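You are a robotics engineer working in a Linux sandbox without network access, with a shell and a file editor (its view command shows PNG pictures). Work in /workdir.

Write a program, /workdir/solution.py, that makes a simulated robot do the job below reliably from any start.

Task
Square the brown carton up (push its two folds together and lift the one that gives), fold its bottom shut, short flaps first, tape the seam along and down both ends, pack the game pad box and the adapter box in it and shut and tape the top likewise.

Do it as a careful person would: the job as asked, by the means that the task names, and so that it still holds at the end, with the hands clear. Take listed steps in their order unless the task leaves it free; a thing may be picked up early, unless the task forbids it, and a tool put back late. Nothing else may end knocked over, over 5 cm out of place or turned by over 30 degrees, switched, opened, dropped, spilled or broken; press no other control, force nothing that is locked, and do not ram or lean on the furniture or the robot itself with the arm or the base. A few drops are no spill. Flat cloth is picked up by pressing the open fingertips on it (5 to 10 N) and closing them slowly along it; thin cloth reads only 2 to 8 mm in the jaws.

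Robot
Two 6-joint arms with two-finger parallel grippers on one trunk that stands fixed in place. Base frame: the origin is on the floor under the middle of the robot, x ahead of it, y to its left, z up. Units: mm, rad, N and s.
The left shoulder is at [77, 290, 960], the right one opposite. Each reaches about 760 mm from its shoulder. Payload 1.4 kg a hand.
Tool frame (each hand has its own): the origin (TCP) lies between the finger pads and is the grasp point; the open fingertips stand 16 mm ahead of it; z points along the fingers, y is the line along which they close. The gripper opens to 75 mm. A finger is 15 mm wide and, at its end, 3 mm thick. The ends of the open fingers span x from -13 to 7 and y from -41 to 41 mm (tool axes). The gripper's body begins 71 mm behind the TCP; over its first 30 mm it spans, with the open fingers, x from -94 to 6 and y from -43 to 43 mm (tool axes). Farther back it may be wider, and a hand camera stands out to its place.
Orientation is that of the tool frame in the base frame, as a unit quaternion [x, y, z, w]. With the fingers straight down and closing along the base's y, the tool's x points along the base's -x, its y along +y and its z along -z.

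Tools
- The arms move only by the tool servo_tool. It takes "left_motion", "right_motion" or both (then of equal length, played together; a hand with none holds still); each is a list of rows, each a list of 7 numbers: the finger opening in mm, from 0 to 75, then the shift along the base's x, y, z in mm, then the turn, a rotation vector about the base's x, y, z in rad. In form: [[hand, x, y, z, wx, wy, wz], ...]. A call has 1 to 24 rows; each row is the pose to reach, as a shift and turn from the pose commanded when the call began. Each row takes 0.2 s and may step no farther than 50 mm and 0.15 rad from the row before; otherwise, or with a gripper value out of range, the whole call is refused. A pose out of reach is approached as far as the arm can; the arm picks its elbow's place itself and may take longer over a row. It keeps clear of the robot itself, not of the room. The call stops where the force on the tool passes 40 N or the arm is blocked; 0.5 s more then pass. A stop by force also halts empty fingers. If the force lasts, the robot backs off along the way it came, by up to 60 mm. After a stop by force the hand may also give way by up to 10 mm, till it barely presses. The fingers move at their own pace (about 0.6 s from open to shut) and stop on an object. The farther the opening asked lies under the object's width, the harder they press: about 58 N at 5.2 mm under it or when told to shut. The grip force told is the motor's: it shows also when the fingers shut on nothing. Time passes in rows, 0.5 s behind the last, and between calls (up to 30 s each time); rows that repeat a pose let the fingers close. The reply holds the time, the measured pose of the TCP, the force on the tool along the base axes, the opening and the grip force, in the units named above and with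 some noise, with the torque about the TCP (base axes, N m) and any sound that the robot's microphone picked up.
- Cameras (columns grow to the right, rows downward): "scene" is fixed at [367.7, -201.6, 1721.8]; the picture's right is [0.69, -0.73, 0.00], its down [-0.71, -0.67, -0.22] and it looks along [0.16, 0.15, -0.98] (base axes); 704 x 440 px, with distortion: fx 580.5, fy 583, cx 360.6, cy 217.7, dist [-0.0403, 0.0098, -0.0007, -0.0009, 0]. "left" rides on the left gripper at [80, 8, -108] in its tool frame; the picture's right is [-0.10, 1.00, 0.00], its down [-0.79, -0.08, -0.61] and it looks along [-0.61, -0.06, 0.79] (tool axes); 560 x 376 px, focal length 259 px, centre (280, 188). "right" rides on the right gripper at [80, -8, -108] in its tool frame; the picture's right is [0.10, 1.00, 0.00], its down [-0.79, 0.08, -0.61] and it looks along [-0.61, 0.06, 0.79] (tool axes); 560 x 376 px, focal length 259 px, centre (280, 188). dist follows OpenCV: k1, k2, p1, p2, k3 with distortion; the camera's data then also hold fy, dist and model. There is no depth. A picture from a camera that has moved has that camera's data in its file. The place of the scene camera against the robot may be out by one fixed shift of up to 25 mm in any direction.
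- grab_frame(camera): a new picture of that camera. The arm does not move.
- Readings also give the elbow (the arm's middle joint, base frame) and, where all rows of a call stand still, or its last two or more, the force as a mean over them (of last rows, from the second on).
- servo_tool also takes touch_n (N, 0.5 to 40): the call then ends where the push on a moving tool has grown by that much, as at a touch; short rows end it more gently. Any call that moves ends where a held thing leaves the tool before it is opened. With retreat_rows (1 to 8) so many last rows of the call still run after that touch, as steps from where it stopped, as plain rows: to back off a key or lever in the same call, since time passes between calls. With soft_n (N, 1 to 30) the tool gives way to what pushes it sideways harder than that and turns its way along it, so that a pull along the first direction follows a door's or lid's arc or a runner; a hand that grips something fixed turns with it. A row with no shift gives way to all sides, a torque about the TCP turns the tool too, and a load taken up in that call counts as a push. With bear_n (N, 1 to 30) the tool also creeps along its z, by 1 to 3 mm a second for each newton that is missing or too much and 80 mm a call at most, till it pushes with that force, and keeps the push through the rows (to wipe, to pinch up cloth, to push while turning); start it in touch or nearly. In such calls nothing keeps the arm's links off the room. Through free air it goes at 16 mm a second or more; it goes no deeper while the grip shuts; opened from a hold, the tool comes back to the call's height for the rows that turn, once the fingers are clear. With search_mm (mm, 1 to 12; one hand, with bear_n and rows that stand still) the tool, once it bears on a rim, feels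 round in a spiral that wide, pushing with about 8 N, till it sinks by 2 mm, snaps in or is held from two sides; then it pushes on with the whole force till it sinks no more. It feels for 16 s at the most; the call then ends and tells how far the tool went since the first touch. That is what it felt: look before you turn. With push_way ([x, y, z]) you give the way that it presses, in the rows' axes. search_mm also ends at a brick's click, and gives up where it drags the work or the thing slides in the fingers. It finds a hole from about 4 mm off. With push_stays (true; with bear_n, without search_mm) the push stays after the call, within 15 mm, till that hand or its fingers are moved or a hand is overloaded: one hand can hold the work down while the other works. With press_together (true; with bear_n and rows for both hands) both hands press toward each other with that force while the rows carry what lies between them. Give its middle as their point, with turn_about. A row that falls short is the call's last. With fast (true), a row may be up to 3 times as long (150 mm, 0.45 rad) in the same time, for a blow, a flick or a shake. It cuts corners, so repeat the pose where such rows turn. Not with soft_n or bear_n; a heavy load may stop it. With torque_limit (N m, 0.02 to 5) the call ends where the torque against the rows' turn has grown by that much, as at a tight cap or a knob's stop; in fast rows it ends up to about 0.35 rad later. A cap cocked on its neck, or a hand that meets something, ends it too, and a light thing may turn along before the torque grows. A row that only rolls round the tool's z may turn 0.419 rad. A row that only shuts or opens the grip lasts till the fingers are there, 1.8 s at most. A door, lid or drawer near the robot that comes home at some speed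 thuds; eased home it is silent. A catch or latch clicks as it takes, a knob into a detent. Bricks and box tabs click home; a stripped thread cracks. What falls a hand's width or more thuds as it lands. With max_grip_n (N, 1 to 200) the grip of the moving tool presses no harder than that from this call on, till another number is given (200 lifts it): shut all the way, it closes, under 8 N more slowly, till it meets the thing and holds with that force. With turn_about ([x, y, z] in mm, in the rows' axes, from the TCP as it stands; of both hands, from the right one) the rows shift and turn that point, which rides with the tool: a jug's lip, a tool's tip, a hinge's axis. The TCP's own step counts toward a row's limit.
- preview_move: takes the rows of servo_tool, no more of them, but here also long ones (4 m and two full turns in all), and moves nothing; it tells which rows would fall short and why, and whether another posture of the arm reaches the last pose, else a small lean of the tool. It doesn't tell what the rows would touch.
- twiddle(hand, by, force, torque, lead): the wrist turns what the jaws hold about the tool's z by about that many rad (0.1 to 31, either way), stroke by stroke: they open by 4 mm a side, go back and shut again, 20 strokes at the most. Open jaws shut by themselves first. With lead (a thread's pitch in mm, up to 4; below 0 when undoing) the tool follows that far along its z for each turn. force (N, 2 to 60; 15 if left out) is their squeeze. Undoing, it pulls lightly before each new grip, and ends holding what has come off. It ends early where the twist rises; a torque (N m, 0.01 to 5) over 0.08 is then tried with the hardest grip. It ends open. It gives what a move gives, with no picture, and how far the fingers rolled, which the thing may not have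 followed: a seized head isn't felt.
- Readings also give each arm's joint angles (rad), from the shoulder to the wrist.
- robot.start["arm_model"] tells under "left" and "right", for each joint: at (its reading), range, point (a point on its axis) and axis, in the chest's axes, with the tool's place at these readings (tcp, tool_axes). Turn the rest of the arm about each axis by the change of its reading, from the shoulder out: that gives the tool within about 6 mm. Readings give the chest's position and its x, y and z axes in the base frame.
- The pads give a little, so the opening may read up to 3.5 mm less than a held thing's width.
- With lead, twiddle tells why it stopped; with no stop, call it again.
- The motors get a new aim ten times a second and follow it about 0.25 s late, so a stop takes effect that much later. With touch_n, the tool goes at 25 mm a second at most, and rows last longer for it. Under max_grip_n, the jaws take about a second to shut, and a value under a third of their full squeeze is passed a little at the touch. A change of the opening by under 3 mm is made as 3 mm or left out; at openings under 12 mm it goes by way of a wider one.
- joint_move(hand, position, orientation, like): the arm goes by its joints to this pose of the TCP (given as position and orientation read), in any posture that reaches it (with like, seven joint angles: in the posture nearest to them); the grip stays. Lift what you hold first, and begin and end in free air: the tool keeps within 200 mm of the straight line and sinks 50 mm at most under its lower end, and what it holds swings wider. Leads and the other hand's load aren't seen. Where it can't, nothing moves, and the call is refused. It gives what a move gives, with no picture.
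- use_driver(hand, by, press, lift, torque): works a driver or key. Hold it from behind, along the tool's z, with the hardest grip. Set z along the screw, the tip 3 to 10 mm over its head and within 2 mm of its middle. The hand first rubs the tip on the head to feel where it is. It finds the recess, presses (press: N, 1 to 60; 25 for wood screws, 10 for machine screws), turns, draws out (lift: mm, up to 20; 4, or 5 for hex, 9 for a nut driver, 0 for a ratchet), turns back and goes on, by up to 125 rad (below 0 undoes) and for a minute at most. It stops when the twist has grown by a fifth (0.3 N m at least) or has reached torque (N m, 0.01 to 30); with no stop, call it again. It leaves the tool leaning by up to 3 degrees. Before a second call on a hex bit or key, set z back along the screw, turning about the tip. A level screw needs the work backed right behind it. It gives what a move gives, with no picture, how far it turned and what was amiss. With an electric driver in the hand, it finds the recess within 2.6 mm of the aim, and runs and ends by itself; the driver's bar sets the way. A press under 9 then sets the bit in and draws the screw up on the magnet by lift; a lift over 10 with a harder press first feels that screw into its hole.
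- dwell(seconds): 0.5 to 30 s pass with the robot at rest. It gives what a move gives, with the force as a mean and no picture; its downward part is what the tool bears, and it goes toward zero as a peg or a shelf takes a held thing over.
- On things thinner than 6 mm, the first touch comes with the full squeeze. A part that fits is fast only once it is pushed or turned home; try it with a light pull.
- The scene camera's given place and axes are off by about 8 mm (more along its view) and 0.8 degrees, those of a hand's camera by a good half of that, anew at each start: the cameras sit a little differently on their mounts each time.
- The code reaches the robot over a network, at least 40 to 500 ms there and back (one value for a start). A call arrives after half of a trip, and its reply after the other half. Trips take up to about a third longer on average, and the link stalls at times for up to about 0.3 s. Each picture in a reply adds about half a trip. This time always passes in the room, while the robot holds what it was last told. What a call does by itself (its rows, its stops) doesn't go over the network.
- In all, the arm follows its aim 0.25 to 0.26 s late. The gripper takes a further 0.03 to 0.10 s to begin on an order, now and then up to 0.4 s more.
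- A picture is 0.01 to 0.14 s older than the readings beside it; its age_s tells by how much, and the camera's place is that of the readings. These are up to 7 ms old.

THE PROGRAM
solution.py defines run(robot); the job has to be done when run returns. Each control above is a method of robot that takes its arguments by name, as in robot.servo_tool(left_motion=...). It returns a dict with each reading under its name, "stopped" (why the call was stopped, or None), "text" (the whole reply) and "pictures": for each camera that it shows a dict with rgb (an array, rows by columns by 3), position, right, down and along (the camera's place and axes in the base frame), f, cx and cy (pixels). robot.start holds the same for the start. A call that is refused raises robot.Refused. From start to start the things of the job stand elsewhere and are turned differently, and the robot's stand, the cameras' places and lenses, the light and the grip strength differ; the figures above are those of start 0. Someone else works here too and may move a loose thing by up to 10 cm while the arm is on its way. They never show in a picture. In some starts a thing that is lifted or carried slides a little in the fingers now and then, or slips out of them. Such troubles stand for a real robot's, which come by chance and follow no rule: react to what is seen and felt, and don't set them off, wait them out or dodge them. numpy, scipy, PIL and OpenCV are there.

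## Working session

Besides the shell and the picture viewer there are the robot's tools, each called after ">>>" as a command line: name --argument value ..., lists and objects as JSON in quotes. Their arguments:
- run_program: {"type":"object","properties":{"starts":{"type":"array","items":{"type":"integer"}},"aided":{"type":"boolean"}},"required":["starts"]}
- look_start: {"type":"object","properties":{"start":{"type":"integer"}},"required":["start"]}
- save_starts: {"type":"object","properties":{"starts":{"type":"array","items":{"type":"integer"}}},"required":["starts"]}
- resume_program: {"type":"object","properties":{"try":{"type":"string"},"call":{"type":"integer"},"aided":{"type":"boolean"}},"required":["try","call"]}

Start 0 reads:
time: 0.0
left_position: [303.2, 139.9, 992.1]
left_orientation: [0.0, 1.0, 0.001, 0.001]
left_contact_force: [-0.5, -0.3, 0.3]
left_torque: [0.0, 0.03, 0.0]
left_grip_width: 75.0
left_grip_force: 0.1
left_joint angles: [0.51, 0.218, 0.0, 1.534, 1.389, 1.574, 0.51]
left_elbow: [126.9, 262.0, 1217.9]
right_position: [258.2, -82.8, 1014.1]
right_orientation: [-0.002, 1.0, -0.003, -0.005]
right_contact_force: [0.4, 0.1, -0.3]
right_torque: [0.0, 0.02, 0.02]
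right_grip_width: 75.0
right_grip_force: 0.0
right_joint angles: [0.73, 0.225, 0.0, 1.44, 1.491, 1.569, 0.728]
right_elbow: [119.0, -247.2, 1217.0]
chest position: [-0.1, -0.2, 960.1]
chest axes: [[1.0, 0.0004, 0.0], [-0.0004, 1.0, 0.0], [0.0, 0.0, 1.0]]
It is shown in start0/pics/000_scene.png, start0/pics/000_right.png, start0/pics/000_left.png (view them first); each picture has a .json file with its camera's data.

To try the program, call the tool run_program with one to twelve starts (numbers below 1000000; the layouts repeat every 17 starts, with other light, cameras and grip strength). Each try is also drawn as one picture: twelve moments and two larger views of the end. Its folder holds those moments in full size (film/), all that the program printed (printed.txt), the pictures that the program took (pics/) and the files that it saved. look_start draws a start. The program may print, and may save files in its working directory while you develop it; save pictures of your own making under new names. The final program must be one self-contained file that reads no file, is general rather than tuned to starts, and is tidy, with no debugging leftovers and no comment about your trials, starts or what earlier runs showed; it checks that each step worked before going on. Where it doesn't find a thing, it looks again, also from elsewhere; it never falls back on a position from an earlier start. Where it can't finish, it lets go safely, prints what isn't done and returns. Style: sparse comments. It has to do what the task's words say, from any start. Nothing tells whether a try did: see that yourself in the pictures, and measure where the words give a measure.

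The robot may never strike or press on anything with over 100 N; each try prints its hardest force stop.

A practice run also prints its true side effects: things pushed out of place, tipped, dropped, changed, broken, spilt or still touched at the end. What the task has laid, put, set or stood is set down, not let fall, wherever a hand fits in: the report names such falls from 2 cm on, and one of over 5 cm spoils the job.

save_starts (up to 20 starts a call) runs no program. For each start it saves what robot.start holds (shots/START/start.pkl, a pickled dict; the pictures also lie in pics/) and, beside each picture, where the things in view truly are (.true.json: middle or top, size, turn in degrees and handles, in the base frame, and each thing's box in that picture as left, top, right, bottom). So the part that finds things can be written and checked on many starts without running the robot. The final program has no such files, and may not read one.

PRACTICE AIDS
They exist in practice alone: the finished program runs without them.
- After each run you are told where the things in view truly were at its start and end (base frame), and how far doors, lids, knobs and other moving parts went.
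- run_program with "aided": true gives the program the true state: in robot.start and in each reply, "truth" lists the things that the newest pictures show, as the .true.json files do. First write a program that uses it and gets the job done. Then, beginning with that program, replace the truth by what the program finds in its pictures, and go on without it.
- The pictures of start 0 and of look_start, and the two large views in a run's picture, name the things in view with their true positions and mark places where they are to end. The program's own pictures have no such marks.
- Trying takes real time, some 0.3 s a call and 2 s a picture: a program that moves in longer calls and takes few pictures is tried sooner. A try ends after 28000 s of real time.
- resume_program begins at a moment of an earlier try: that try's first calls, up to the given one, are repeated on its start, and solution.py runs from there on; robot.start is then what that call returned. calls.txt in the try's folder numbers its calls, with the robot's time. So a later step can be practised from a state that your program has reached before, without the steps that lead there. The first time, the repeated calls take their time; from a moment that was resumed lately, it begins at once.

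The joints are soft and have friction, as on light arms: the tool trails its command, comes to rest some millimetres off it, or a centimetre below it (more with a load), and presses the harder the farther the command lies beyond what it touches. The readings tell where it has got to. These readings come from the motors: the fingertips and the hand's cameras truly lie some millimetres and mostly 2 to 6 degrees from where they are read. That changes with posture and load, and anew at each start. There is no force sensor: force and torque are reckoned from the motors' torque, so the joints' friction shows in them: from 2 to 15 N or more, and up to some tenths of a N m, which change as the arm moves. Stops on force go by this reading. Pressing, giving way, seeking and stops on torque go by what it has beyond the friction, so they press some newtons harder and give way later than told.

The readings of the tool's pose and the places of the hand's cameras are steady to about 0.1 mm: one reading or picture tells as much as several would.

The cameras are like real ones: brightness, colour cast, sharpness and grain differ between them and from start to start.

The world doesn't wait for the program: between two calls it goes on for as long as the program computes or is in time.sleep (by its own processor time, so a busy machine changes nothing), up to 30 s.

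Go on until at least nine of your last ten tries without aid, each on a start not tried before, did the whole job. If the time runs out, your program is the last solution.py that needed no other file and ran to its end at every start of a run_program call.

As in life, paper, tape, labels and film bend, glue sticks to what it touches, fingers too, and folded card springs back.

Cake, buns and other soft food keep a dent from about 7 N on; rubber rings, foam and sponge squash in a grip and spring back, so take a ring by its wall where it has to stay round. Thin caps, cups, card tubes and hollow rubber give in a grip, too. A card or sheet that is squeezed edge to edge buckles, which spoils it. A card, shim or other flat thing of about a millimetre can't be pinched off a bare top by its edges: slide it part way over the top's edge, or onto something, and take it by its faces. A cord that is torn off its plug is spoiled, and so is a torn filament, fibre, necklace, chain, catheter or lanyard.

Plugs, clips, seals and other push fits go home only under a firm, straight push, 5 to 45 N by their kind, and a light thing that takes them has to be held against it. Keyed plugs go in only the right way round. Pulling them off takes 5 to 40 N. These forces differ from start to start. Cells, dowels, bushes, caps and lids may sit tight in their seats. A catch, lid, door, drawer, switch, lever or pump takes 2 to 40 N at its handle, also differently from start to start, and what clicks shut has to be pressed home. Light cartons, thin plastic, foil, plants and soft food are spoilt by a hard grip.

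```bash
cd /workdir; ls -laR . | head -50; cat start0/pics/*.json; nproc; free -g; python3 -V
```

```text
.:
total 16
drwxr-xr-x  4 agent agent 4096 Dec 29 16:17 .
drwxr-xr-x 22 root  root  4096 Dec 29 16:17 ..
drwxr-xr-x  2 agent agent 4096 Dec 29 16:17 pics
drwxr-xr-x  3 agent agent 4096 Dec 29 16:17 start0

./pics:
total 8
drwxr-xr-x 2 agent agent 4096 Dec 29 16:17 .
drwxr-xr-x 4 agent agent 4096 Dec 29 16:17 ..

./start0:
total 12
drwxr-xr-x 3 agent agent 4096 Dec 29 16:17 .
drwxr-xr-x 4 agent agent 4096 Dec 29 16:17 ..
drwxr-xr-x 2 agent agent 4096 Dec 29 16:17 pics

./start0/pics:
total 1040
drwxr-xr-x 2 agent agent   4096 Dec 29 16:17 .
drwxr-xr-x 3 agent agent   4096 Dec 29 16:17 ..
-rw-r--r-- 1 agent agent    196 Jan  1  1970 000_left.json
-rw-r--r-- 1 agent agent 264581 Jan  1  1970 000_left.png
-rw-r--r-- 1 agent agent    196 Jan  1  1970 000_right.json
-rw-r--r-- 1 agent agent 336747 Jan  1  1970 000_right.png
-rw-r--r-- 1 agent agent    275 Jan  1  1970 000_scene.json
-rw-r--r-- 1 agent agent 434846 Jan  1  1970 000_scene.png
{"position": [223.2, 148.6, 1099.6], "right": [0.0978, 0.9953, 0.0027], "down": [0.7856, -0.0788, 0.6138], "along": [0.611, -0.0578, -0.7894], "f": 258.7, "cx": 280.0, "cy": 188.0, "age_s": 0.015}{"position": [180.7, -90.9, 1123.0], "right": [-0.1013, 0.9949, -0.0066], "down": [0.793, 0.0847, 0.6033], "along": [0.6007, 0.0558, -0.7974], "f": 258.7, "cx": 280.0, "cy": 188.0, "age_s": 0.042}{"position": [367.7, -201.6, 1721.8], "right": [0.6874, -0.7262, 0.0], "down": [-0.7088, -0.6709, -0.2178], "along": [0.1582, 0.1497, -0.976], "f": 580.5, "cx": 360.6, "cy": 217.7, "fy": 583.0, "dist": [-0.0403, 0.0098, -0.0007, -0.0009, 0], "model": "radial", "age_s": 0.09}2
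               total        used        free      shared  buff/cache   available
Mem:               3           0           3           0           0           3
Swap:              0           0           0
Python 3.13.15
```

View /workdir/start0/pics/000_scene.png

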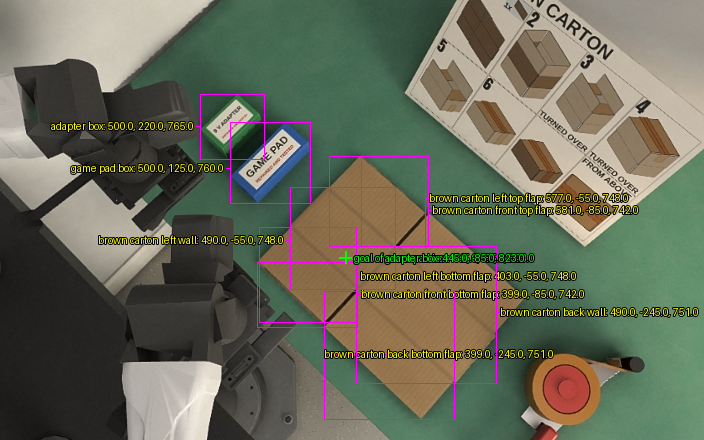

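View /workdir/start0/pics/000_left.png

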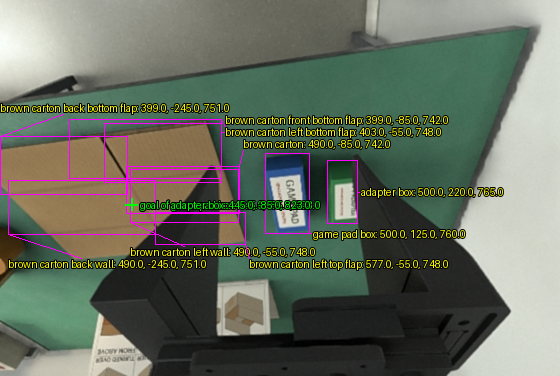

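View /workdir/start0/pics/000_right.png

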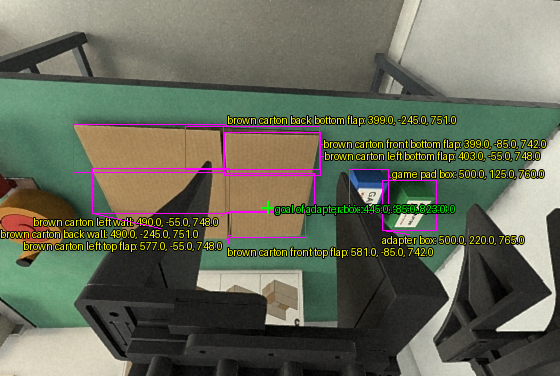

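>>> save_starts --starts '[0,1,2,3,4,5,6,7,8,9,10,11,12,13,14,15,16]'

```text
shots/0: start.pkl, pics/000_scene.true.json, pics/000_right.true.json, pics/000_left.true.json
shots/1: start.pkl, pics/000_scene.true.json, pics/000_right.true.json, pics/000_left.true.json
shots/2: start.pkl, pics/000_scene.true.json, pics/000_right.true.json, pics/000_left.true.json
shots/3: start.pkl, pics/000_scene.true.json, pics/000_right.true.json, pics/000_left.true.json
shots/4: start.pkl, pics/000_scene.true.json, pics/000_right.true.json, pics/000_left.true.json
shots/5: start.pkl, pics/000_scene.true.json, pics/000_right.true.json, pics/000_left.true.json
shots/6: start.pkl, pics/000_scene.true.json, pics/000_right.true.json, pics/000_left.true.json
shots/7: start.pkl, pics/000_scene.true.json, pics/000_right.true.json, pics/000_left.true.json
shots/8: start.pkl, pics/000_scene.true.json, pics/000_right.true.json, pics/000_left.true.json
shots/9: start.pkl, pics/000_scene.true.json, pics/000_right.true.json, pics/000_left.true.json
shots/10: start.pkl, pics/000_scene.true.json, pics/000_right.true.json, pics/000_left.true.json
shots/11: start.pkl, pics/000_scene.true.json, pics/000_right.true.json, pics/000_left.true.json
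shots/12: start.pkl, pics/000_scene.true.json, pics/000_right.true.json, pics/000_left.true.json
shots/13: start.pkl, pics/000_scene.true.json, pics/000_right.true.json, pics/000_left.true.json
shots/14: start.pkl, pics/000_scene.true.json, pics/000_right.true.json, pics/000_left.true.json
shots/15: start.pkl, pics/000_scene.true.json, pics/000_right.true.json, pics/000_left.true.json
shots/16: start.pkl, pics/000_scene.true.json, pics/000_right.true.json, pics/000_left.true.json
```

>>> look_start --start 1

```text
time: 0.0
left_position: [302.1, 141.4, 959.7]
left_orientation: [0.001, 1.0, -0.001, 0.001]
left_contact_force: [-0.2, -0.3, -0.4]
left_torque: [0.02, -0.01, 0.02]
left_grip_width: 74.9
left_grip_force: 0.0
left_joint angles: [0.506, 0.211, 0.0, 1.672, 1.257, 1.569, 0.504]
left_elbow: [126.1, 263.9, 1217.9]
right_position: [306.8, -131.1, 1008.7]
right_orientation: [-0.002, 1.0, -0.002, 0.0]
right_contact_force: [-0.3, 1.3, 0.0]
right_torque: [-0.01, -0.02, -0.02]
right_grip_width: 74.9
right_grip_force: 0.0
right_joint angles: [0.527, 0.257, 0.0, 1.422, 1.466, 1.574, 0.525]
right_elbow: [135.0, -256.1, 1215.1]
chest position: [0.1, -0.1, 960.0]
chest axes: [[1.0, 0.0004, 0.0], [-0.0004, 1.0, 0.0], [0.0, 0.0, 1.0]]
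pictures: runs/002_start1/pics/000_scene.png, runs/002_start1/pics/000_right.png, runs/002_start1/pics/000_left.png
```

```bash
cd /workdir; ls -R shots/0 runs; cat shots/0/pics/000_scene.true.json; python3 -c "
import pickle
d=pickle.load(open('shots/0/start.pkl','rb'))
for k,v in d.items():
    if k=='pictures':
        for c,p in v.items(): print(c,{a:(b if a!='rgb' else b.shape) for a,b in p.items()})
    else: print(k,':',v)
"; pip list 2>/dev/null
```

```text
runs:
002_start1

runs/002_start1:
pics

runs/002_start1/pics:
000_left.json
000_left.png
000_right.json
000_right.png
000_scene.json
000_scene.png

shots/0:
pics
start.pkl

shots/0/pics:
000_left.json
000_left.png
000_left.true.json
000_right.json
000_right.png
000_right.true.json
000_scene.json
000_scene.png
000_scene.true.json
{"time_s": 0.0, "things": [{"name": "brown carton", "centre": [490.0, -85.0, 742.0], "size": [220.0, 101.0, 4.0], "yaw": -90.0, "tilt": 0, "foot_top_z": [740.0, 743.0]}, {"name": "game pad box", "centre": [500.0, 125.0, 760.0], "size": [56.0, 135.0, 40.0], "yaw": -90.0, "tilt": 0, "foot_top_z": [740.0, 780.0], "box": [230, 122, 310, 203]}, {"name": "brown carton inside", "top": [445.0, -85.0, 823.0], "size": [208.0, 148.0], "yaw": -90.0}, {"name": "adapter box", "centre": [500.0, 220.0, 765.0], "size": [55.0, 90.0, 50.0], "yaw": -90.0, "tilt": 0, "foot_top_z": [740.0, 790.0], "box": [200, 94, 264, 159]}, {"name": "brown carton left bottom flap", "centre": [403.0, -55.0, 748.0], "handles": [[370.0, -80.0, 749.0]], "moves": "turns", "axis": [0.0, -1.0, 0.03], "pivot": [443.0, -55.0, 748.0], "now": 0.0, "shut_open": [90.0, 0.0], "box": [259, 227, 356, 322]}, {"name": "brown carton front bottom flap", "centre": [399.0, -85.0, 742.0], "handles": [[366.0, -49.0, 742.0]], "moves": "turns",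 "axis": [0.0, 1.0, 0.0], "pivot": [439.0, -85.0, 742.0], "now": 0.0, "shut_open": [90.0, 0.0], "box": [257, 262, 357, 327]}, {"name": "brown carton back bottom flap", "centre": [399.0, -245.0, 751.0], "handles": [[367.0, -280.0, 751.0]], "moves": "turns", "axis": [0.0, -1.0, 0.0], "pivot": [439.0, -245.0, 751.0], "now": 0.0, "shut_open": [90.0, 0.0], "box": [324, 291, 454, 419]}, {"name": "brown carton left wall", "centre": [490.0, -55.0, 748.0], "moves": "turns", "axis": [-1.0, 0.0, 0.0], "pivot": [490.0, -135.0, 749.0], "now": 2.0, "shut_open": [90.0, 0.0], "box": [290, 187, 395, 289]}, {"name": "brown carton back wall", "centre": [490.0, -245.0, 751.0], "moves": "turns", "axis": [-1.0, 0.0, 0.0], "pivot": [490.0, -355.0, 749.0], "now": 178.0, "shut_open": [90.0, 0.0], "box": [356, 246, 496, 383]}, {"name": "brown carton left top flap", "centre": [577.0, -55.0, 748.0], "handles": [[610.0, -55.0, 748.0]], "moves": "turns", "axis": [0.0, 1.0, -0.03], "pivot": [537.0, -55.0, 748.0], "now": 0.0, "shut_open": [90.0, 0.0], "box": [329, 156, 425, 246]}, {"name": "brown carton front top flap", "centre": [581.0, -85.0, 742.0], "handles": [[614.0, -85.0, 742.0]], "moves": "turns", "axis": [0.0, -1.0, 0.0], "pivot": [541.0, -85.0, 742.0], "now": 0.0, "shut_open": [90.0, 0.0], "box": [361, 156, 428, 246]}]}stopped : None
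text : time: 0.0
left_position: [303.2, 139.9, 992.1]
left_orientation: [0.0, 1.0, 0.001, 0.001]
left_contact_force: [-0.5, -0.3, 0.3]
left_torque: [0.0, 0.03, 0.0]
left_grip_width: 75.0
left_grip_force: 0.1
left_joint angles: [0.51, 0.218, 0.0, 1.534, 1.389, 1.574, 0.51]
left_elbow: [126.9, 262.0, 1217.9]
right_position: [258.2, -82.8, 1014.1]
right_orientation: [-0.002, 1.0, -0.003, -0.005]
right_contact_force: [0.4, 0.1, -0.3]
right_torque: [0.0, 0.02, 0.02]
right_grip_width: 75.0
right_grip_force: 0.0
right_joint angles: [0.73, 0.225, 0.0, 1.44, 1.491, 1.569, 0.728]
right_elbow: [119.0, -247.2, 1217.0]
chest position: [-0.1, -0.2, 960.1]
chest axes: [[1.0, 0.0004, 0.0], [-0.0004, 1.0, 0.0], [0.0, 0.0, 1.0]]
time : 0.0
left_position : [303.2, 139.9, 992.1]
left_orientation : [0.0, 1.0, 0.001, 0.001]
left_contact_force : [-0.5, -0.3, 0.3]
left_torque : [0.0, 0.03, 0.0]
left_grip_width : 75.0
left_grip_force : 0.1
left_joint angles : [0.51, 0.218, 0.0, 1.534, 1.389, 1.574, 0.51]
left_elbow : [126.9, 262.0, 1217.9]
right_position : [258.2, -82.8, 1014.1]
right_orientation : [-0.002, 1.0, -0.003, -0.005]
right_contact_force : [0.4, 0.1, -0.3]
right_torque : [0.0, 0.02, 0.02]
right_grip_width : 75.0
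right_grip_force : 0.0
right_joint angles : [0.73, 0.225, 0.0, 1.44, 1.491, 1.569, 0.728]
right_elbow : [119.0, -247.2, 1217.0]
chest position : [-0.1, -0.2, 960.1]
chest axes : [[1.0, 0.0004, 0.0], [-0.0004, 1.0, 0.0], [0.0, 0.0, 1.0]]
scene {'position': array([ 367.7, -201.6, 1721.8]), 'right': array([ 0.6874, -0.7262,  0.    ]), 'down': array([-0.7088, -0.6709, -0.2178]), 'along': array([ 0.1582,  0.1497, -0.976 ]), 'f': 580.5, 'cx': 360.6, 'cy': 217.7, 'fy': 583.0, 'dist': array([-0.0403,  0.0098, -0.0007, -0.0009,  0.    ]), 'model': 'radial', 'age_s': 0.09, 'rgb': (440, 704, 3)}
right {'position': array([ 180.7,  -90.9, 1123. ]), 'right': array([-0.1013,  0.9949, -0.0066]), 'down': array([0.793 , 0.0847, 0.6033]), 'along': array([ 0.6007,  0.0558, -0.7974]), 'f': 258.7, 'cx': 280.0, 'cy': 188.0, 'age_s': 0.042, 'rgb': (376, 560, 3)}
left {'position': array([ 223.2,  148.6, 1099.6]), 'right': array([0.0978, 0.9953, 0.0027]), 'down': array([ 0.7856, -0.0788,  0.6138]), 'along': array([ 0.611 , -0.0578, -0.7894]), 'f': 258.7, 'cx': 280.0, 'cy': 188.0, 'age_s': 0.015, 'rgb': (376, 560, 3)}
arm_model : {'left': {'at': [0.51016, 0.21782, 0.00017, 1.53397, 1.38946, 1.57376, 0.50911], 'range': [[-2.58309, 3.01942], [-1.53589, 2.05949], [0.0, 0.0], [0.03491, 3.05433], [-1.53589, 1.53589], [0.03491, 3.10669], [-2.05949, 2.05949]], 'point': [[60.0, 300.0, -40.9], [77.4, 290.2, 0.0], [77.4, 290.2, 0.0], [127.2, 262.3, 257.8], [347.0, 139.4, 272.7], [381.5, 120.1, 198.7], [347.1, 139.5, 163.4]], 'axis': [[0.0, 0.0, -1.0], [0.4884, 0.8726, 0.0], [0.0, 0.0, 0.0], [0.4884, 0.8726, 0.0], [0.4884, 0.8726, 0.0], [0.8726, -0.4884, 0.0004], [-0.0018, -0.0024, 1.0]], 'slides': [False, False, False, False, False, False, False], 'tcp': [303.3, 139.8, 32.3], 'tool_axes': [[-1.0, 0.0012, -0.0018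], [0.0012, 1.0, 0.0024], [0.0018, 0.0024, -1.0]]}, 'right': {'at': [0.73025, 0.22515, 0.0, 1.4399, 1.48999, 1.56888, 0.72728], 'range': [[-2.58309, 3.01942], [-1.53589, 2.05949], [0.0, 0.0], [0.03491, 3.05433], [-1.53589, 1.53589], [0.03491, 3.10669], [-2.05949, 2.05949]], 'point': [[60.0, -300.0, -40.9], [74.9, -286.6, 0.0], [74.9, -286.6, 0.0], [118.8, -247.3, 257.3], [304.7, -80.9, 294.0], [333.4, -55.2, 219.5], [303.6, -81.8, 184.8]], 'axis': [[0.0, 0.0, 1.0], [-0.6671, 0.745, 0.0], [0.0, 0.0, 0.0], [-0.6671, 0.745, 0.0], [-0.6671, 0.745, 0.0], [-0.7449, -0.667, 0.0133], [-0.0111, -0.0075, -0.9999]], 'slides': [False, False, False, False, False, False, False], 'tcp': [258.1, -82.9, 54.3], 'tool_axes': [[-0.9999, -0.003, 0.0112], [-0.0031, 1.0, -0.0075], [-0.0111, -0.0075, -0.9999]]}}
```

View /workdir/runs/002_start1/pics/000_scene.png

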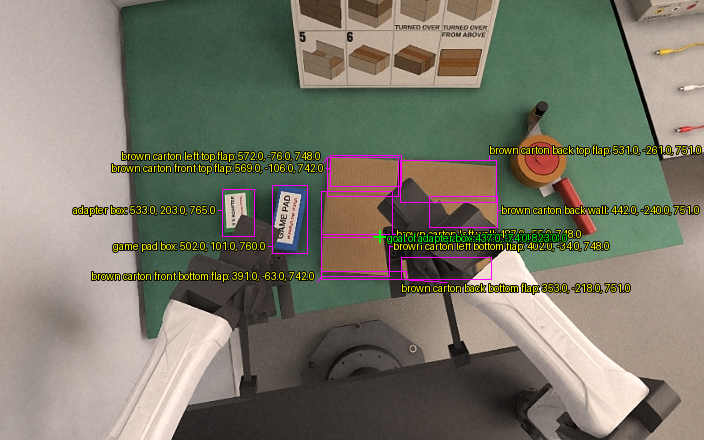

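```bash
cd /workdir; mkdir -p tmp; cat > tools_montage.py <<'E'
import sys
from PIL import Image, ImageDraw
def montage(files,out,cols=3,scale=1.0,labels=None):
    ims=[Image.open(f).convert('RGB') if isinstance(f,str) else Image.fromarray(f) for f in files]
    w=max(i.width for i in ims);h=max(i.height for i in ims)
    w=int(w*scale);h=int(h*scale)
    rows=(len(ims)+cols-1)//cols
    M=Image.new('RGB',(w*cols,h*rows))
    for k,i in enumerate(ims):
        i=i.resize((int(i.width*scale),int(i.height*scale)),Image.LANCZOS)
        d=ImageDraw.Draw(i); d.text((3,3),labels[k] if labels else (files[k][-28:] if isinstance(files[k],str) else str(k)),fill=(255,255,0))
        M.paste(i,((k%cols)*w,(k//cols)*h))
    M.save(out)
if __name__=='__main__':
    montage(sys.argv[4:],sys.argv[1],int(sys.argv[2]),float(sys.argv[3]))
E
python3 - <<'E'
import pickle,json
from tools_montage import montage
ims=[pickle.load(open(f'shots/{s}/start.pkl','rb'))['pictures']['scene']['rgb'] for s in range(17)]
montage(ims[:9],'tmp/m1.png',3,0.9,[str(s) for s in range(9)])
montage(ims[9:],'tmp/m2.png',3,0.9,[str(s) for s in range(9,17)])
for s in range(17):
    th={}
    for c in ['scene','left','right']:
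        for t in json.load(open(f'shots/{s}/pics/000_{c}.true.json'))['things']: th[t['name']]=t
    print(s,[(n,th[n].get('centre'),th[n].get('size'),th[n].get('yaw')) for n in ['brown carton','game pad box','adapter box'] if n in th], [n for n in th if 'carton' not in n and 'box' not in n])
    p=pickle.load(open(f'shots/{s}/start.pkl','rb'))['pictures']['scene']; print('    cam',p['position'],p['along'],p['f'])
E
```

```text
0 [('brown carton', [490.0, -85.0, 742.0], [220.0, 101.0, 4.0], -90.0), ('game pad box', [500.0, 125.0, 760.0], [56.0, 135.0, 40.0], -90.0), ('adapter box', [500.0, 220.0, 765.0], [55.0, 90.0, 50.0], -90.0)] []
    cam [ 367.7 -201.6 1721.8] [ 0.1582  0.1497 -0.976 ] 580.5
1 [('game pad box', [502.0, 101.0, 760.0], [56.0, 135.0, 40.0], -109.0), ('adapter box', [533.0, 203.0, 765.0], [55.0, 90.0, 50.0], -94.0)] []
    cam [ 319.7  -21.5 1698.3] [ 0.1877 -0.0327 -0.9817] 446.9
2 [('brown carton', [281.0, -117.0, 742.0], [220.0, 101.0, 4.0], -57.0), ('game pad box', [389.0, 94.0, 760.0], [56.0, 135.0, 40.0], -101.0), ('adapter box', [331.0, 220.0, 765.0], [55.0, 90.0, 50.0], -74.0)] ['red tape gun', 'leaflet']
    cam [-107.8 -109.9 2050.9] [ 0.3449  0.0247 -0.9383] 580.5
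3 [('brown carton', [425.0, -120.0, 742.0], [220.0, 101.0, 4.0], -74.0), ('game pad box', [461.0, 101.0, 760.0], [56.0, 135.0, 40.0], -97.0), ('adapter box', [456.0, 256.0, 765.0], [55.0, 90.0, 50.0], -78.0)] ['red tape gun']
    cam [ 330.5 -206.6 1734.2] [ 0.1445  0.0929 -0.9851] 532.0
4 [('game pad box', [502.0, 145.0, 760.0], [56.0, 135.0, 40.0], -100.0), ('adapter box', [480.0, 257.0, 765.0], [55.0, 90.0, 50.0], -70.0)] []
    cam [ 349.5  164.4 1689.1] [ 0.1647 -0.2676 -0.9493] 432.8
5 [('brown carton', [394.0, -104.0, 742.0], [220.0, 101.0, 4.0], -111.0), ('game pad box', [360.0, 179.0, 760.0], [56.0, 135.0, 40.0], -94.0), ('adapter box', [364.0, 284.0, 765.0], [55.0, 90.0, 50.0], -97.0)] ['red tape gun']
    cam [ 100.7   37.6 1696.3] [ 0.3135 -0.0522 -0.9481] 490.1
6 [('game pad box', [450.0, 125.0, 760.0], [56.0, 135.0, 40.0], -90.0), ('adapter box', [450.0, 220.0, 765.0], [55.0, 90.0, 50.0], -90.0)] []
    cam [ 298.4  113.  1692.2] [ 0.1834 -0.2489 -0.951 ] 461.5
7 [('brown carton', [472.0, -162.0, 742.0], [220.0, 101.0, 4.0], -74.0), ('game pad box', [472.0, 99.0, 760.0], [56.0, 135.0, 40.0], -86.0), ('adapter box', [536.0, 241.0, 765.0], [55.0, 90.0, 50.0], -113.0)] []
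    cam [ 397.9   54.  1724.3] [ 0.0945 -0.157  -0.9831] 487.7
8 [('game pad box', [450.0, 175.0, 760.0], [56.0, 135.0, 40.0], -90.0), ('adapter box', [449.0, 257.0, 765.0], [55.0, 90.0, 50.0], -82.0)] []
    cam [ 302.1 -292.4 1691.5] [ 0.1718  0.2702 -0.9474] 580.5
9 [('brown carton', [410.0, -25.0, 742.0], [220.0, 101.0, 4.0], -99.0), ('game pad box', [435.0, 152.0, 760.0], [56.0, 135.0, 40.0], -93.0), ('adapter box', [466.0, 243.0, 765.0], [55.0, 90.0, 50.0], -80.0)] []
    cam [ 282.6  -39.6 1761.3] [ 0.1249 -0.0136 -0.9921] 425.9
10 [('brown carton', [428.0, -19.0, 742.0], [220.0, 101.0, 4.0], -100.0), ('game pad box', [473.0, 203.0, 760.0], [56.0, 135.0, 40.0], -90.0), ('adapter box', [413.0, 302.0, 765.0], [55.0, 90.0, 50.0], -92.0)] []
    cam [ 305.   318.7 1651.1] [ 0.1054 -0.3509 -0.9305] 457.0
11 [('brown carton', [440.0, -67.0, 742.0], [220.0, 101.0, 4.0], -92.0), ('game pad box', [469.0, 110.0, 760.0], [56.0, 135.0, 40.0], -77.0), ('adapter box', [440.0, 219.0, 765.0], [55.0, 90.0, 50.0], -79.0)] ['red tape gun']
    cam [ 285.2 -295.7 1694.2] [ 0.1786  0.2617 -0.9485] 580.5
12 [('brown carton', [410.0, -13.0, 742.0], [220.0, 101.0, 4.0], -101.0), ('game pad box', [417.0, 156.0, 760.0], [56.0, 135.0, 40.0], -94.0), ('adapter box', [393.0, 307.0, 765.0], [55.0, 90.0, 50.0], -97.0)] ['red tape gun']
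    cam [ 225.8 -217.2 1710.4] [ 0.2133  0.1965 -0.957 ] 580.5
13 [('brown carton', [447.0, -14.0, 742.0], [220.0, 101.0, 4.0], -74.0), ('game pad box', [410.0, 184.0, 760.0], [56.0, 135.0, 40.0], -104.0), ('adapter box', [473.0, 278.0, 765.0], [55.0, 90.0, 50.0], -94.0)] []
    cam [ 349.9 -261.  1694. ] [ 0.134   0.2523 -0.9583] 580.5
14 [('brown carton', [440.0, -85.0, 742.0], [220.0, 101.0, 4.0], -90.0), ('game pad box', [450.0, 125.0, 760.0], [56.0, 135.0, 40.0], -90.0), ('adapter box', [450.0, 220.0, 765.0], [55.0, 90.0, 50.0], -90.0)] []
    cam [ 270.2  194.4 1688.6] [ 0.1697 -0.3257 -0.9301] 468.9
15 [('brown carton', [440.0, -85.0, 742.0], [220.0, 101.0, 4.0], -90.0), ('game pad box', [450.0, 125.0, 760.0], [56.0, 135.0, 40.0], -90.0), ('adapter box', [450.0, 220.0, 765.0], [55.0, 90.0, 50.0], -90.0)] ['red tape gun']
    cam [ 298.2 -132.7 1717.2] [ 0.1519  0.0626 -0.9864] 485.6
16 [('brown carton', [440.0, -85.0, 742.0], [220.0, 101.0, 4.0], -90.0), ('game pad box', [450.0, 125.0, 760.0], [56.0, 135.0, 40.0], -90.0), ('adapter box', [450.0, 220.0, 765.0], [55.0, 90.0, 50.0], -90.0)] []
    cam [ 205.  -849.4 1752.4] [ 0.2714  0.5736 -0.7728] 580.5
```

View /workdir/tmp/m1.png

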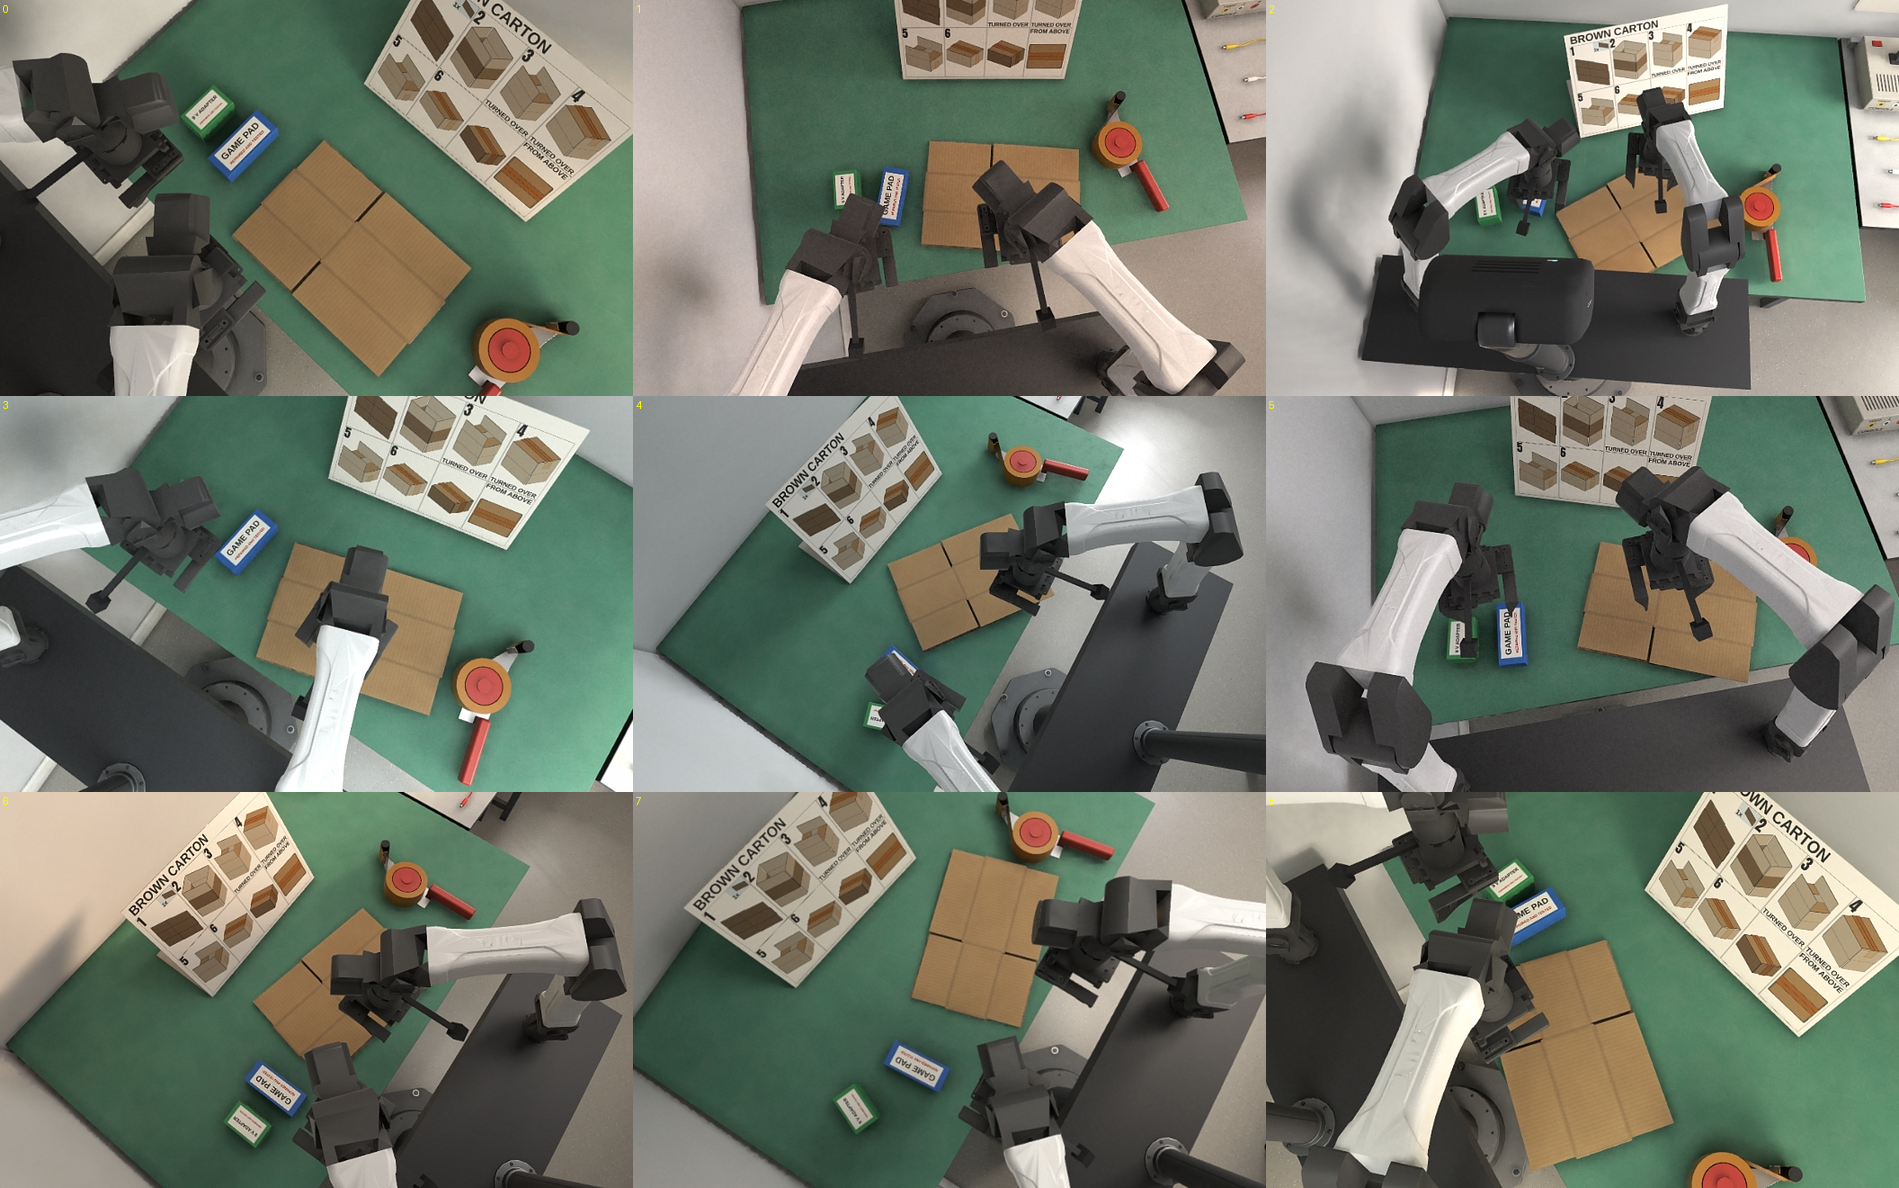

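View /workdir/tmp/m2.png

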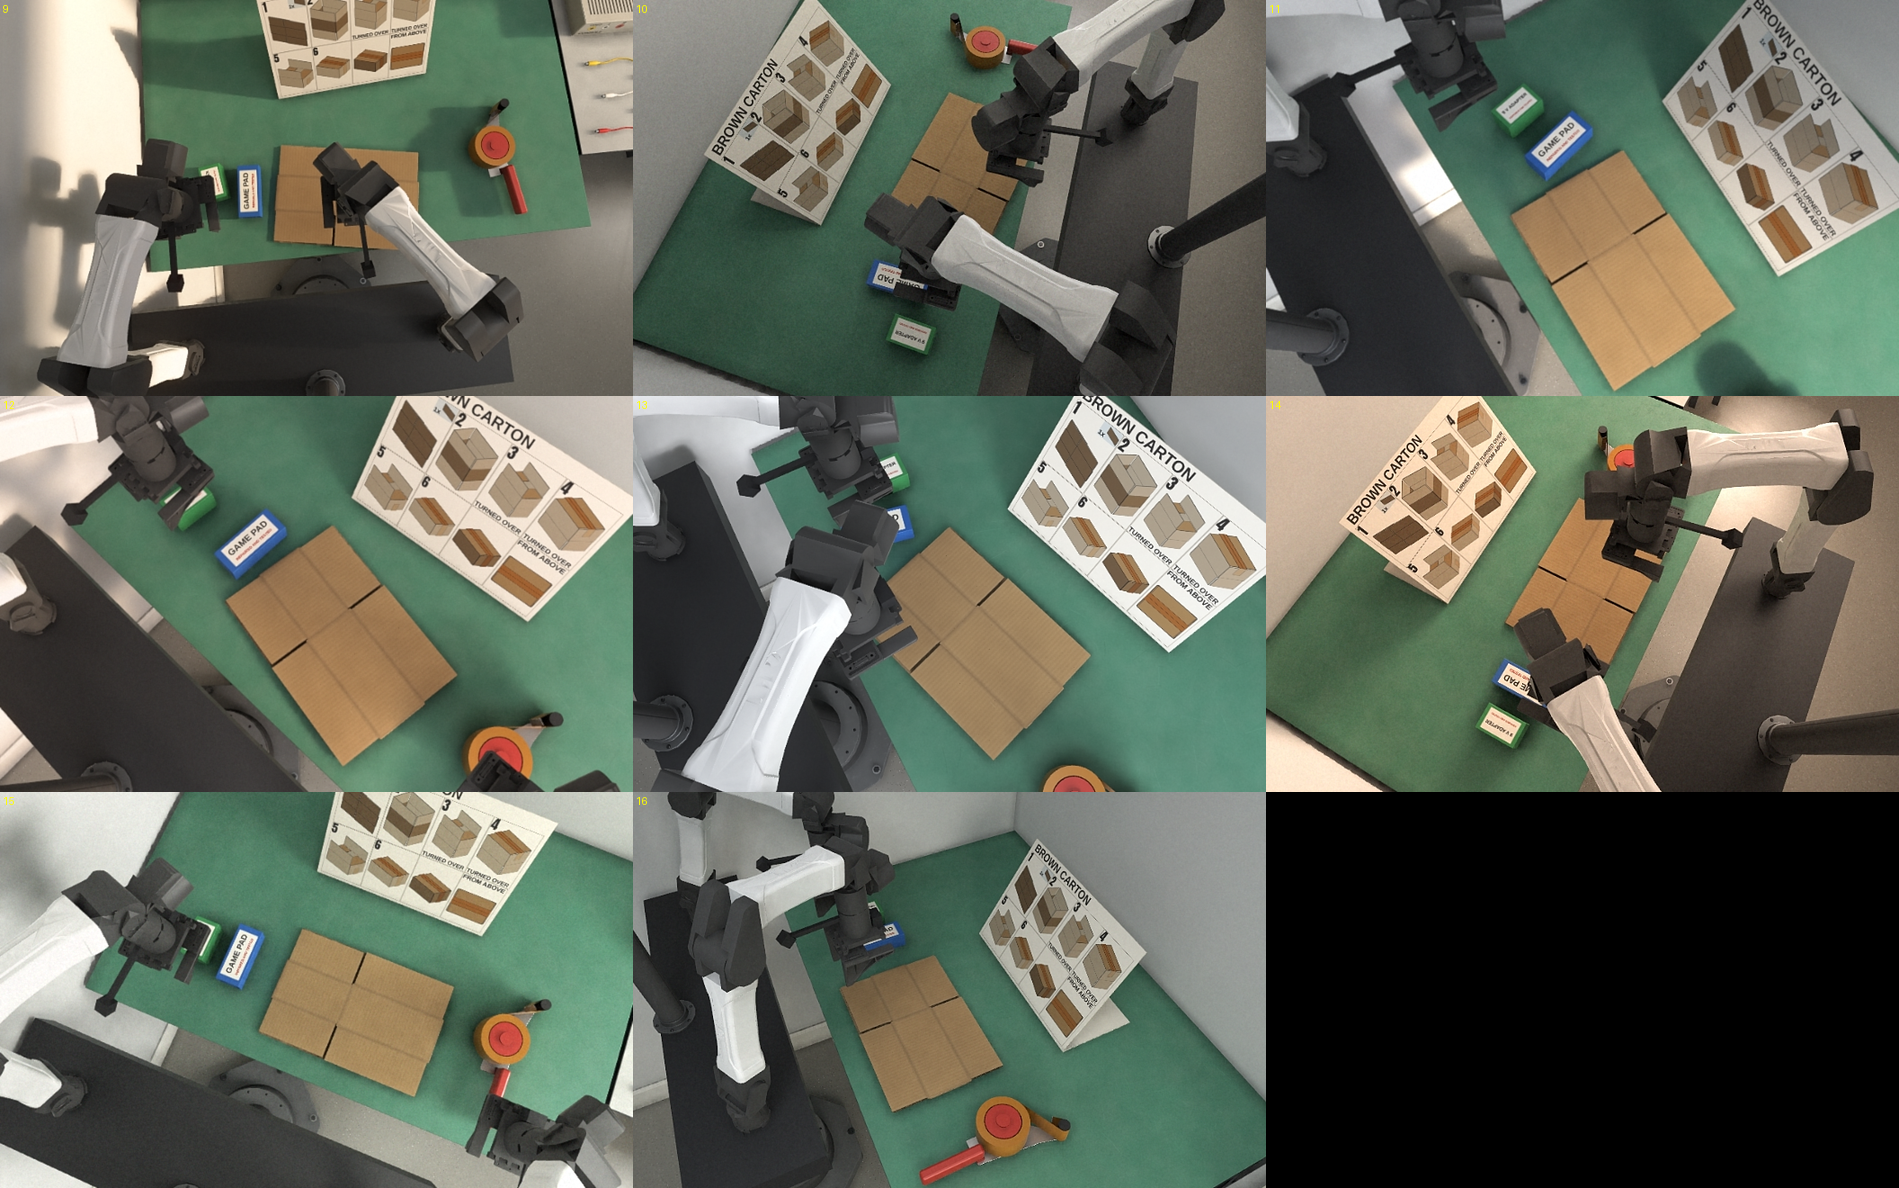

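```bash
cd /workdir; python3 - <<'E'
import pickle,json
from PIL import Image
for s in range(17):
    th={}
    for c in ['scene','left','right']:
        for t in json.load(open(f'shots/{s}/pics/000_{c}.true.json'))['things']: th[t['name']]=t
    if s in(15,2):
        for n,t in th.items(): print(s,t)
    else:
        for n in ['red tape gun']:
            if n in th: print(s,th[n])
im=Image.fromarray(pickle.load(open('shots/16/start.pkl','rb'))['pictures']['scene']['rgb'])
a=im.crop((300,320,500,440)).resize((1000,600),Image.LANCZOS)
im=Image.fromarray(pickle.load(open('shots/3/start.pkl','rb'))['pictures']['scene']['rgb'])
b=im.crop((470,250,630,440)).resize((800,950),Image.LANCZOS)
M=Image.new('RGB',(1800,950));M.paste(a,(0,0));M.paste(b,(1000,0));M.save('tmp/a.png')
E
```

```text
2 {'name': 'brown carton', 'centre': [281.0, -117.0, 742.0], 'size': [220.0, 101.0, 4.0], 'yaw': -57.0, 'tilt': 0, 'foot_top_z': [740.0, 743.0]}
2 {'name': 'game pad box', 'centre': [389.0, 94.0, 760.0], 'size': [56.0, 135.0, 40.0], 'yaw': -101.0, 'tilt': 0, 'foot_top_z': [740.0, 780.0], 'box': [431, 71, 560, 183]}
2 {'name': 'brown carton inside', 'top': [243.0, -141.0, 823.0], 'size': [208.0, 148.0], 'yaw': -57.0}
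2 {'name': 'adapter box', 'centre': [331.0, 220.0, 765.0], 'size': [55.0, 90.0, 50.0], 'yaw': -74.0, 'tilt': 0, 'foot_top_z': [740.0, 790.0]}
2 {'name': 'brown carton back wall', 'centre': [367.0, -251.0, 751.0], 'moves': 'turns', 'axis': [-0.84, -0.54, 0.0], 'pivot': [427.0, -344.0, 749.0], 'now': 178.0, 'shut_open': [90.0, 0.0], 'box': [130, 0, 328, 160]}
2 {'name': 'brown carton back top flap', 'centre': [444.0, -202.0, 751.0], 'handles': [[471.0, -184.0, 751.0]], 'moves': 'turns', 'axis': [-0.54, 0.84, 0.0], 'pivot': [410.0, -224.0, 751.0], 'now': 0.0, 'shut_open': [90.0, 0.0], 'box': [188, 89, 346, 196]}
2 {'name': 'brown carton back bottom flap', 'centre': [291.0, -301.0, 751.0], 'handles': [[283.0, -348.0, 751.0]], 'moves': 'turns', 'axis': [0.54, -0.84, 0.0], 'pivot': [325.0, -279.0, 751.0], 'now': 0.0, 'shut_open': [90.0, 0.0], 'box': [70, 0, 281, 98]}
2 {'name': 'brown carton left top flap', 'centre': [338.0, -44.0, 748.0], 'handles': [[365.0, -27.0, 748.0]], 'moves': 'turns', 'axis': [-0.54, 0.84, -0.03], 'pivot': [304.0, -66.0, 748.0], 'now': 0.0, 'shut_open': [90.0, 0.0], 'box': [328, 10, 469, 136]}
2 {'name': 'brown carton left wall', 'centre': [264.0, -92.0, 748.0], 'moves': 'turns', 'axis': [-0.84, -0.54, 0.0], 'pivot': [308.0, -159.0, 749.0], 'now': 2.0, 'shut_open': [90.0, 0.0], 'box': [292, 0, 469, 84]}
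2 {'name': 'brown carton front top flap', 'centre': [357.0, -67.0, 742.0], 'handles': [[385.0, -50.0, 742.0]], 'moves': 'turns', 'axis': [0.54, -0.84, 0.0], 'pivot': [323.0, -89.0, 742.0], 'now': 0.0, 'shut_open': [90.0, 0.0], 'box': [325, 82, 467, 137]}
2 {'name': 'brown carton front bottom flap', 'centre': [204.0, -166.0, 742.0], 'handles': [[158.0, -154.0, 742.0]], 'moves': 'turns', 'axis': [-0.54, 0.84, 0.0], 'pivot': [238.0, -144.0, 742.0], 'now': 0.0, 'shut_open': [90.0, 0.0]}
2 {'name': 'brown carton left bottom flap', 'centre': [191.0, -139.0, 748.0], 'handles': [[178.0, -178.0, 749.0]], 'moves': 'turns', 'axis': [0.54, -0.84, 0.03], 'pivot': [225.0, -117.0, 748.0], 'now': 0.0, 'shut_open': [90.0, 0.0]}
2 {'name': 'red tape gun', 'centre': [332.0, -498.0, 769.0], 'size': [307.0, 125.0, 58.0], 'yaw': 5.0, 'tilt': 0, 'foot_top_z': [740.0, 798.0], 'handles': [[241.0, -524.0, 769.0]], 'box': [0, 0, 80, 181]}
2 {'name': 'leaflet', 'centre': [708.0, -180.0, 873.0], 'size': [420.0, 193.0, 265.0], 'yaw': -73.0, 'tilt': 0, 'foot_top_z': [740.0, 1005.0], 'box': [147, 213, 414, 376]}
3 {'name': 'red tape gun', 'centre': [442.0, -482.0, 769.0], 'size': [307.0, 125.0, 58.0], 'yaw': 13.0, 'tilt': 0, 'foot_top_z': [740.0, 798.0], 'handles': [[355.0, -520.0, 769.0]], 'box': [0, 74, 118, 240]}
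5 {'name': 'red tape gun', 'centre': [388.0, -487.0, 769.0], 'size': [307.0, 125.0, 58.0], 'yaw': 17.0, 'tilt': 0, 'foot_top_z': [740.0, 798.0], 'handles': [[303.0, -531.0, 769.0]], 'box': [0, 61, 82, 207]}
11 {'name': 'red tape gun', 'centre': [436.0, -518.0, 769.0], 'size': [307.0, 125.0, 58.0], 'yaw': -21.0, 'tilt': 0, 'foot_top_z': [740.0, 798.0], 'handles': [[342.0, -501.0, 769.0]], 'box': [208, 78, 266, 228]}
12 {'name': 'red tape gun', 'centre': [383.0, -457.0, 769.0], 'size': [307.0, 125.0, 58.0], 'yaw': 15.0, 'tilt': 0, 'foot_top_z': [740.0, 798.0], 'handles': [[297.0, -498.0, 769.0]], 'box': [192, 0, 311, 233]}
15 {'name': 'brown carton', 'centre': [440.0, -85.0, 742.0], 'size': [220.0, 101.0, 4.0], 'yaw': -90.0, 'tilt': 0, 'foot_top_z': [740.0, 743.0]}
15 {'name': 'game pad box', 'centre': [450.0, 125.0, 760.0], 'size': [56.0, 135.0, 40.0], 'yaw': -90.0, 'tilt': 0, 'foot_top_z': [740.0, 780.0]}
15 {'name': 'brown carton inside', 'top': [395.0, -85.0, 823.0], 'size': [208.0, 148.0], 'yaw': -90.0}
15 {'name': 'adapter box', 'centre': [450.0, 220.0, 765.0], 'size': [55.0, 90.0, 50.0], 'yaw': -90.0, 'tilt': 0, 'foot_top_z': [740.0, 790.0]}
15 {'name': 'red tape gun', 'centre': [460.0, -494.0, 769.0], 'size': [307.0, 125.0, 58.0], 'yaw': 0.0, 'tilt': 0, 'foot_top_z': [740.0, 798.0], 'handles': [[366.0, -512.0, 769.0]], 'box': [210, 107, 286, 277]}
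15 {'name': 'brown carton right bottom flap', 'centre': [353.0, -275.0, 745.0], 'handles': [[320.0, -249.0, 744.0]], 'moves': 'turns', 'axis': [0.0, 1.0, -0.03], 'pivot': [393.0, -275.0, 745.0], 'now': -0.0, 'shut_open': [90.0, 0.0], 'box': [347, 119, 360, 162]}
15 {'name': 'brown carton back bottom flap', 'centre': [349.0, -245.0, 751.0], 'handles': [[317.0, -280.0, 751.0]], 'moves': 'turns', 'axis': [0.0, -1.0, 0.0], 'pivot': [389.0, -245.0, 751.0], 'now': 0.0, 'shut_open': [90.0, 0.0], 'box': [348, 117, 522, 180]}
15 {'name': 'brown carton left bottom flap', 'centre': [353.0, -55.0, 748.0], 'handles': [[320.0, -80.0, 749.0]], 'moves': 'turns', 'axis': [0.0, -1.0, 0.03], 'pivot': [393.0, -55.0, 748.0], 'now': 0.0, 'shut_open': [90.0, 0.0], 'box': [489, 133, 560, 186]}
15 {'name': 'brown carton left wall', 'centre': [440.0, -55.0, 748.0], 'moves': 'turns', 'axis': [-1.0, 0.0, 0.0], 'pivot': [440.0, -135.0, 749.0], 'now': 2.0, 'shut_open': [90.0, 0.0], 'box': [456, 181, 560, 228]}
15 {'name': 'brown carton front bottom flap', 'centre': [349.0, -85.0, 742.0], 'handles': [[316.0, -49.0, 742.0]], 'moves': 'turns', 'axis': [0.0, 1.0, 0.0], 'pivot': [389.0, -85.0, 742.0], 'now': 0.0, 'shut_open': [90.0, 0.0], 'box': [476, 124, 560, 177]}
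15 {'name': 'brown carton back wall', 'centre': [440.0, -245.0, 751.0], 'moves': 'turns', 'axis': [-1.0, 0.0, 0.0], 'pivot': [440.0, -355.0, 749.0], 'now': 178.0, 'shut_open': [90.0, 0.0], 'box': [329, 171, 489, 227]}
15 {'name': 'brown carton left top flap', 'centre': [527.0, -55.0, 748.0], 'handles': [[560.0, -55.0, 748.0]], 'moves': 'turns', 'axis': [0.0, 1.0, -0.03], 'pivot': [487.0, -55.0, 748.0], 'now': 0.0, 'shut_open': [90.0, 0.0], 'box': [435, 225, 538, 256]}
15 {'name': 'brown carton front top flap', 'centre': [531.0, -85.0, 742.0], 'handles': [[564.0, -85.0, 742.0]], 'moves': 'turns', 'axis': [0.0, -1.0, 0.0], 'pivot': [491.0, -85.0, 742.0], 'now': 0.0, 'shut_open': [90.0, 0.0], 'box': [435, 227, 454, 252]}
15 {'name': 'brown carton back top flap', 'centre': [531.0, -245.0, 751.0], 'handles': [[564.0, -245.0, 751.0]], 'moves': 'turns', 'axis': [0.0, 1.0, 0.0], 'pivot': [491.0, -245.0, 751.0], 'now': 0.0, 'shut_open': [90.0, 0.0], 'box': [323, 220, 452, 253]}
```

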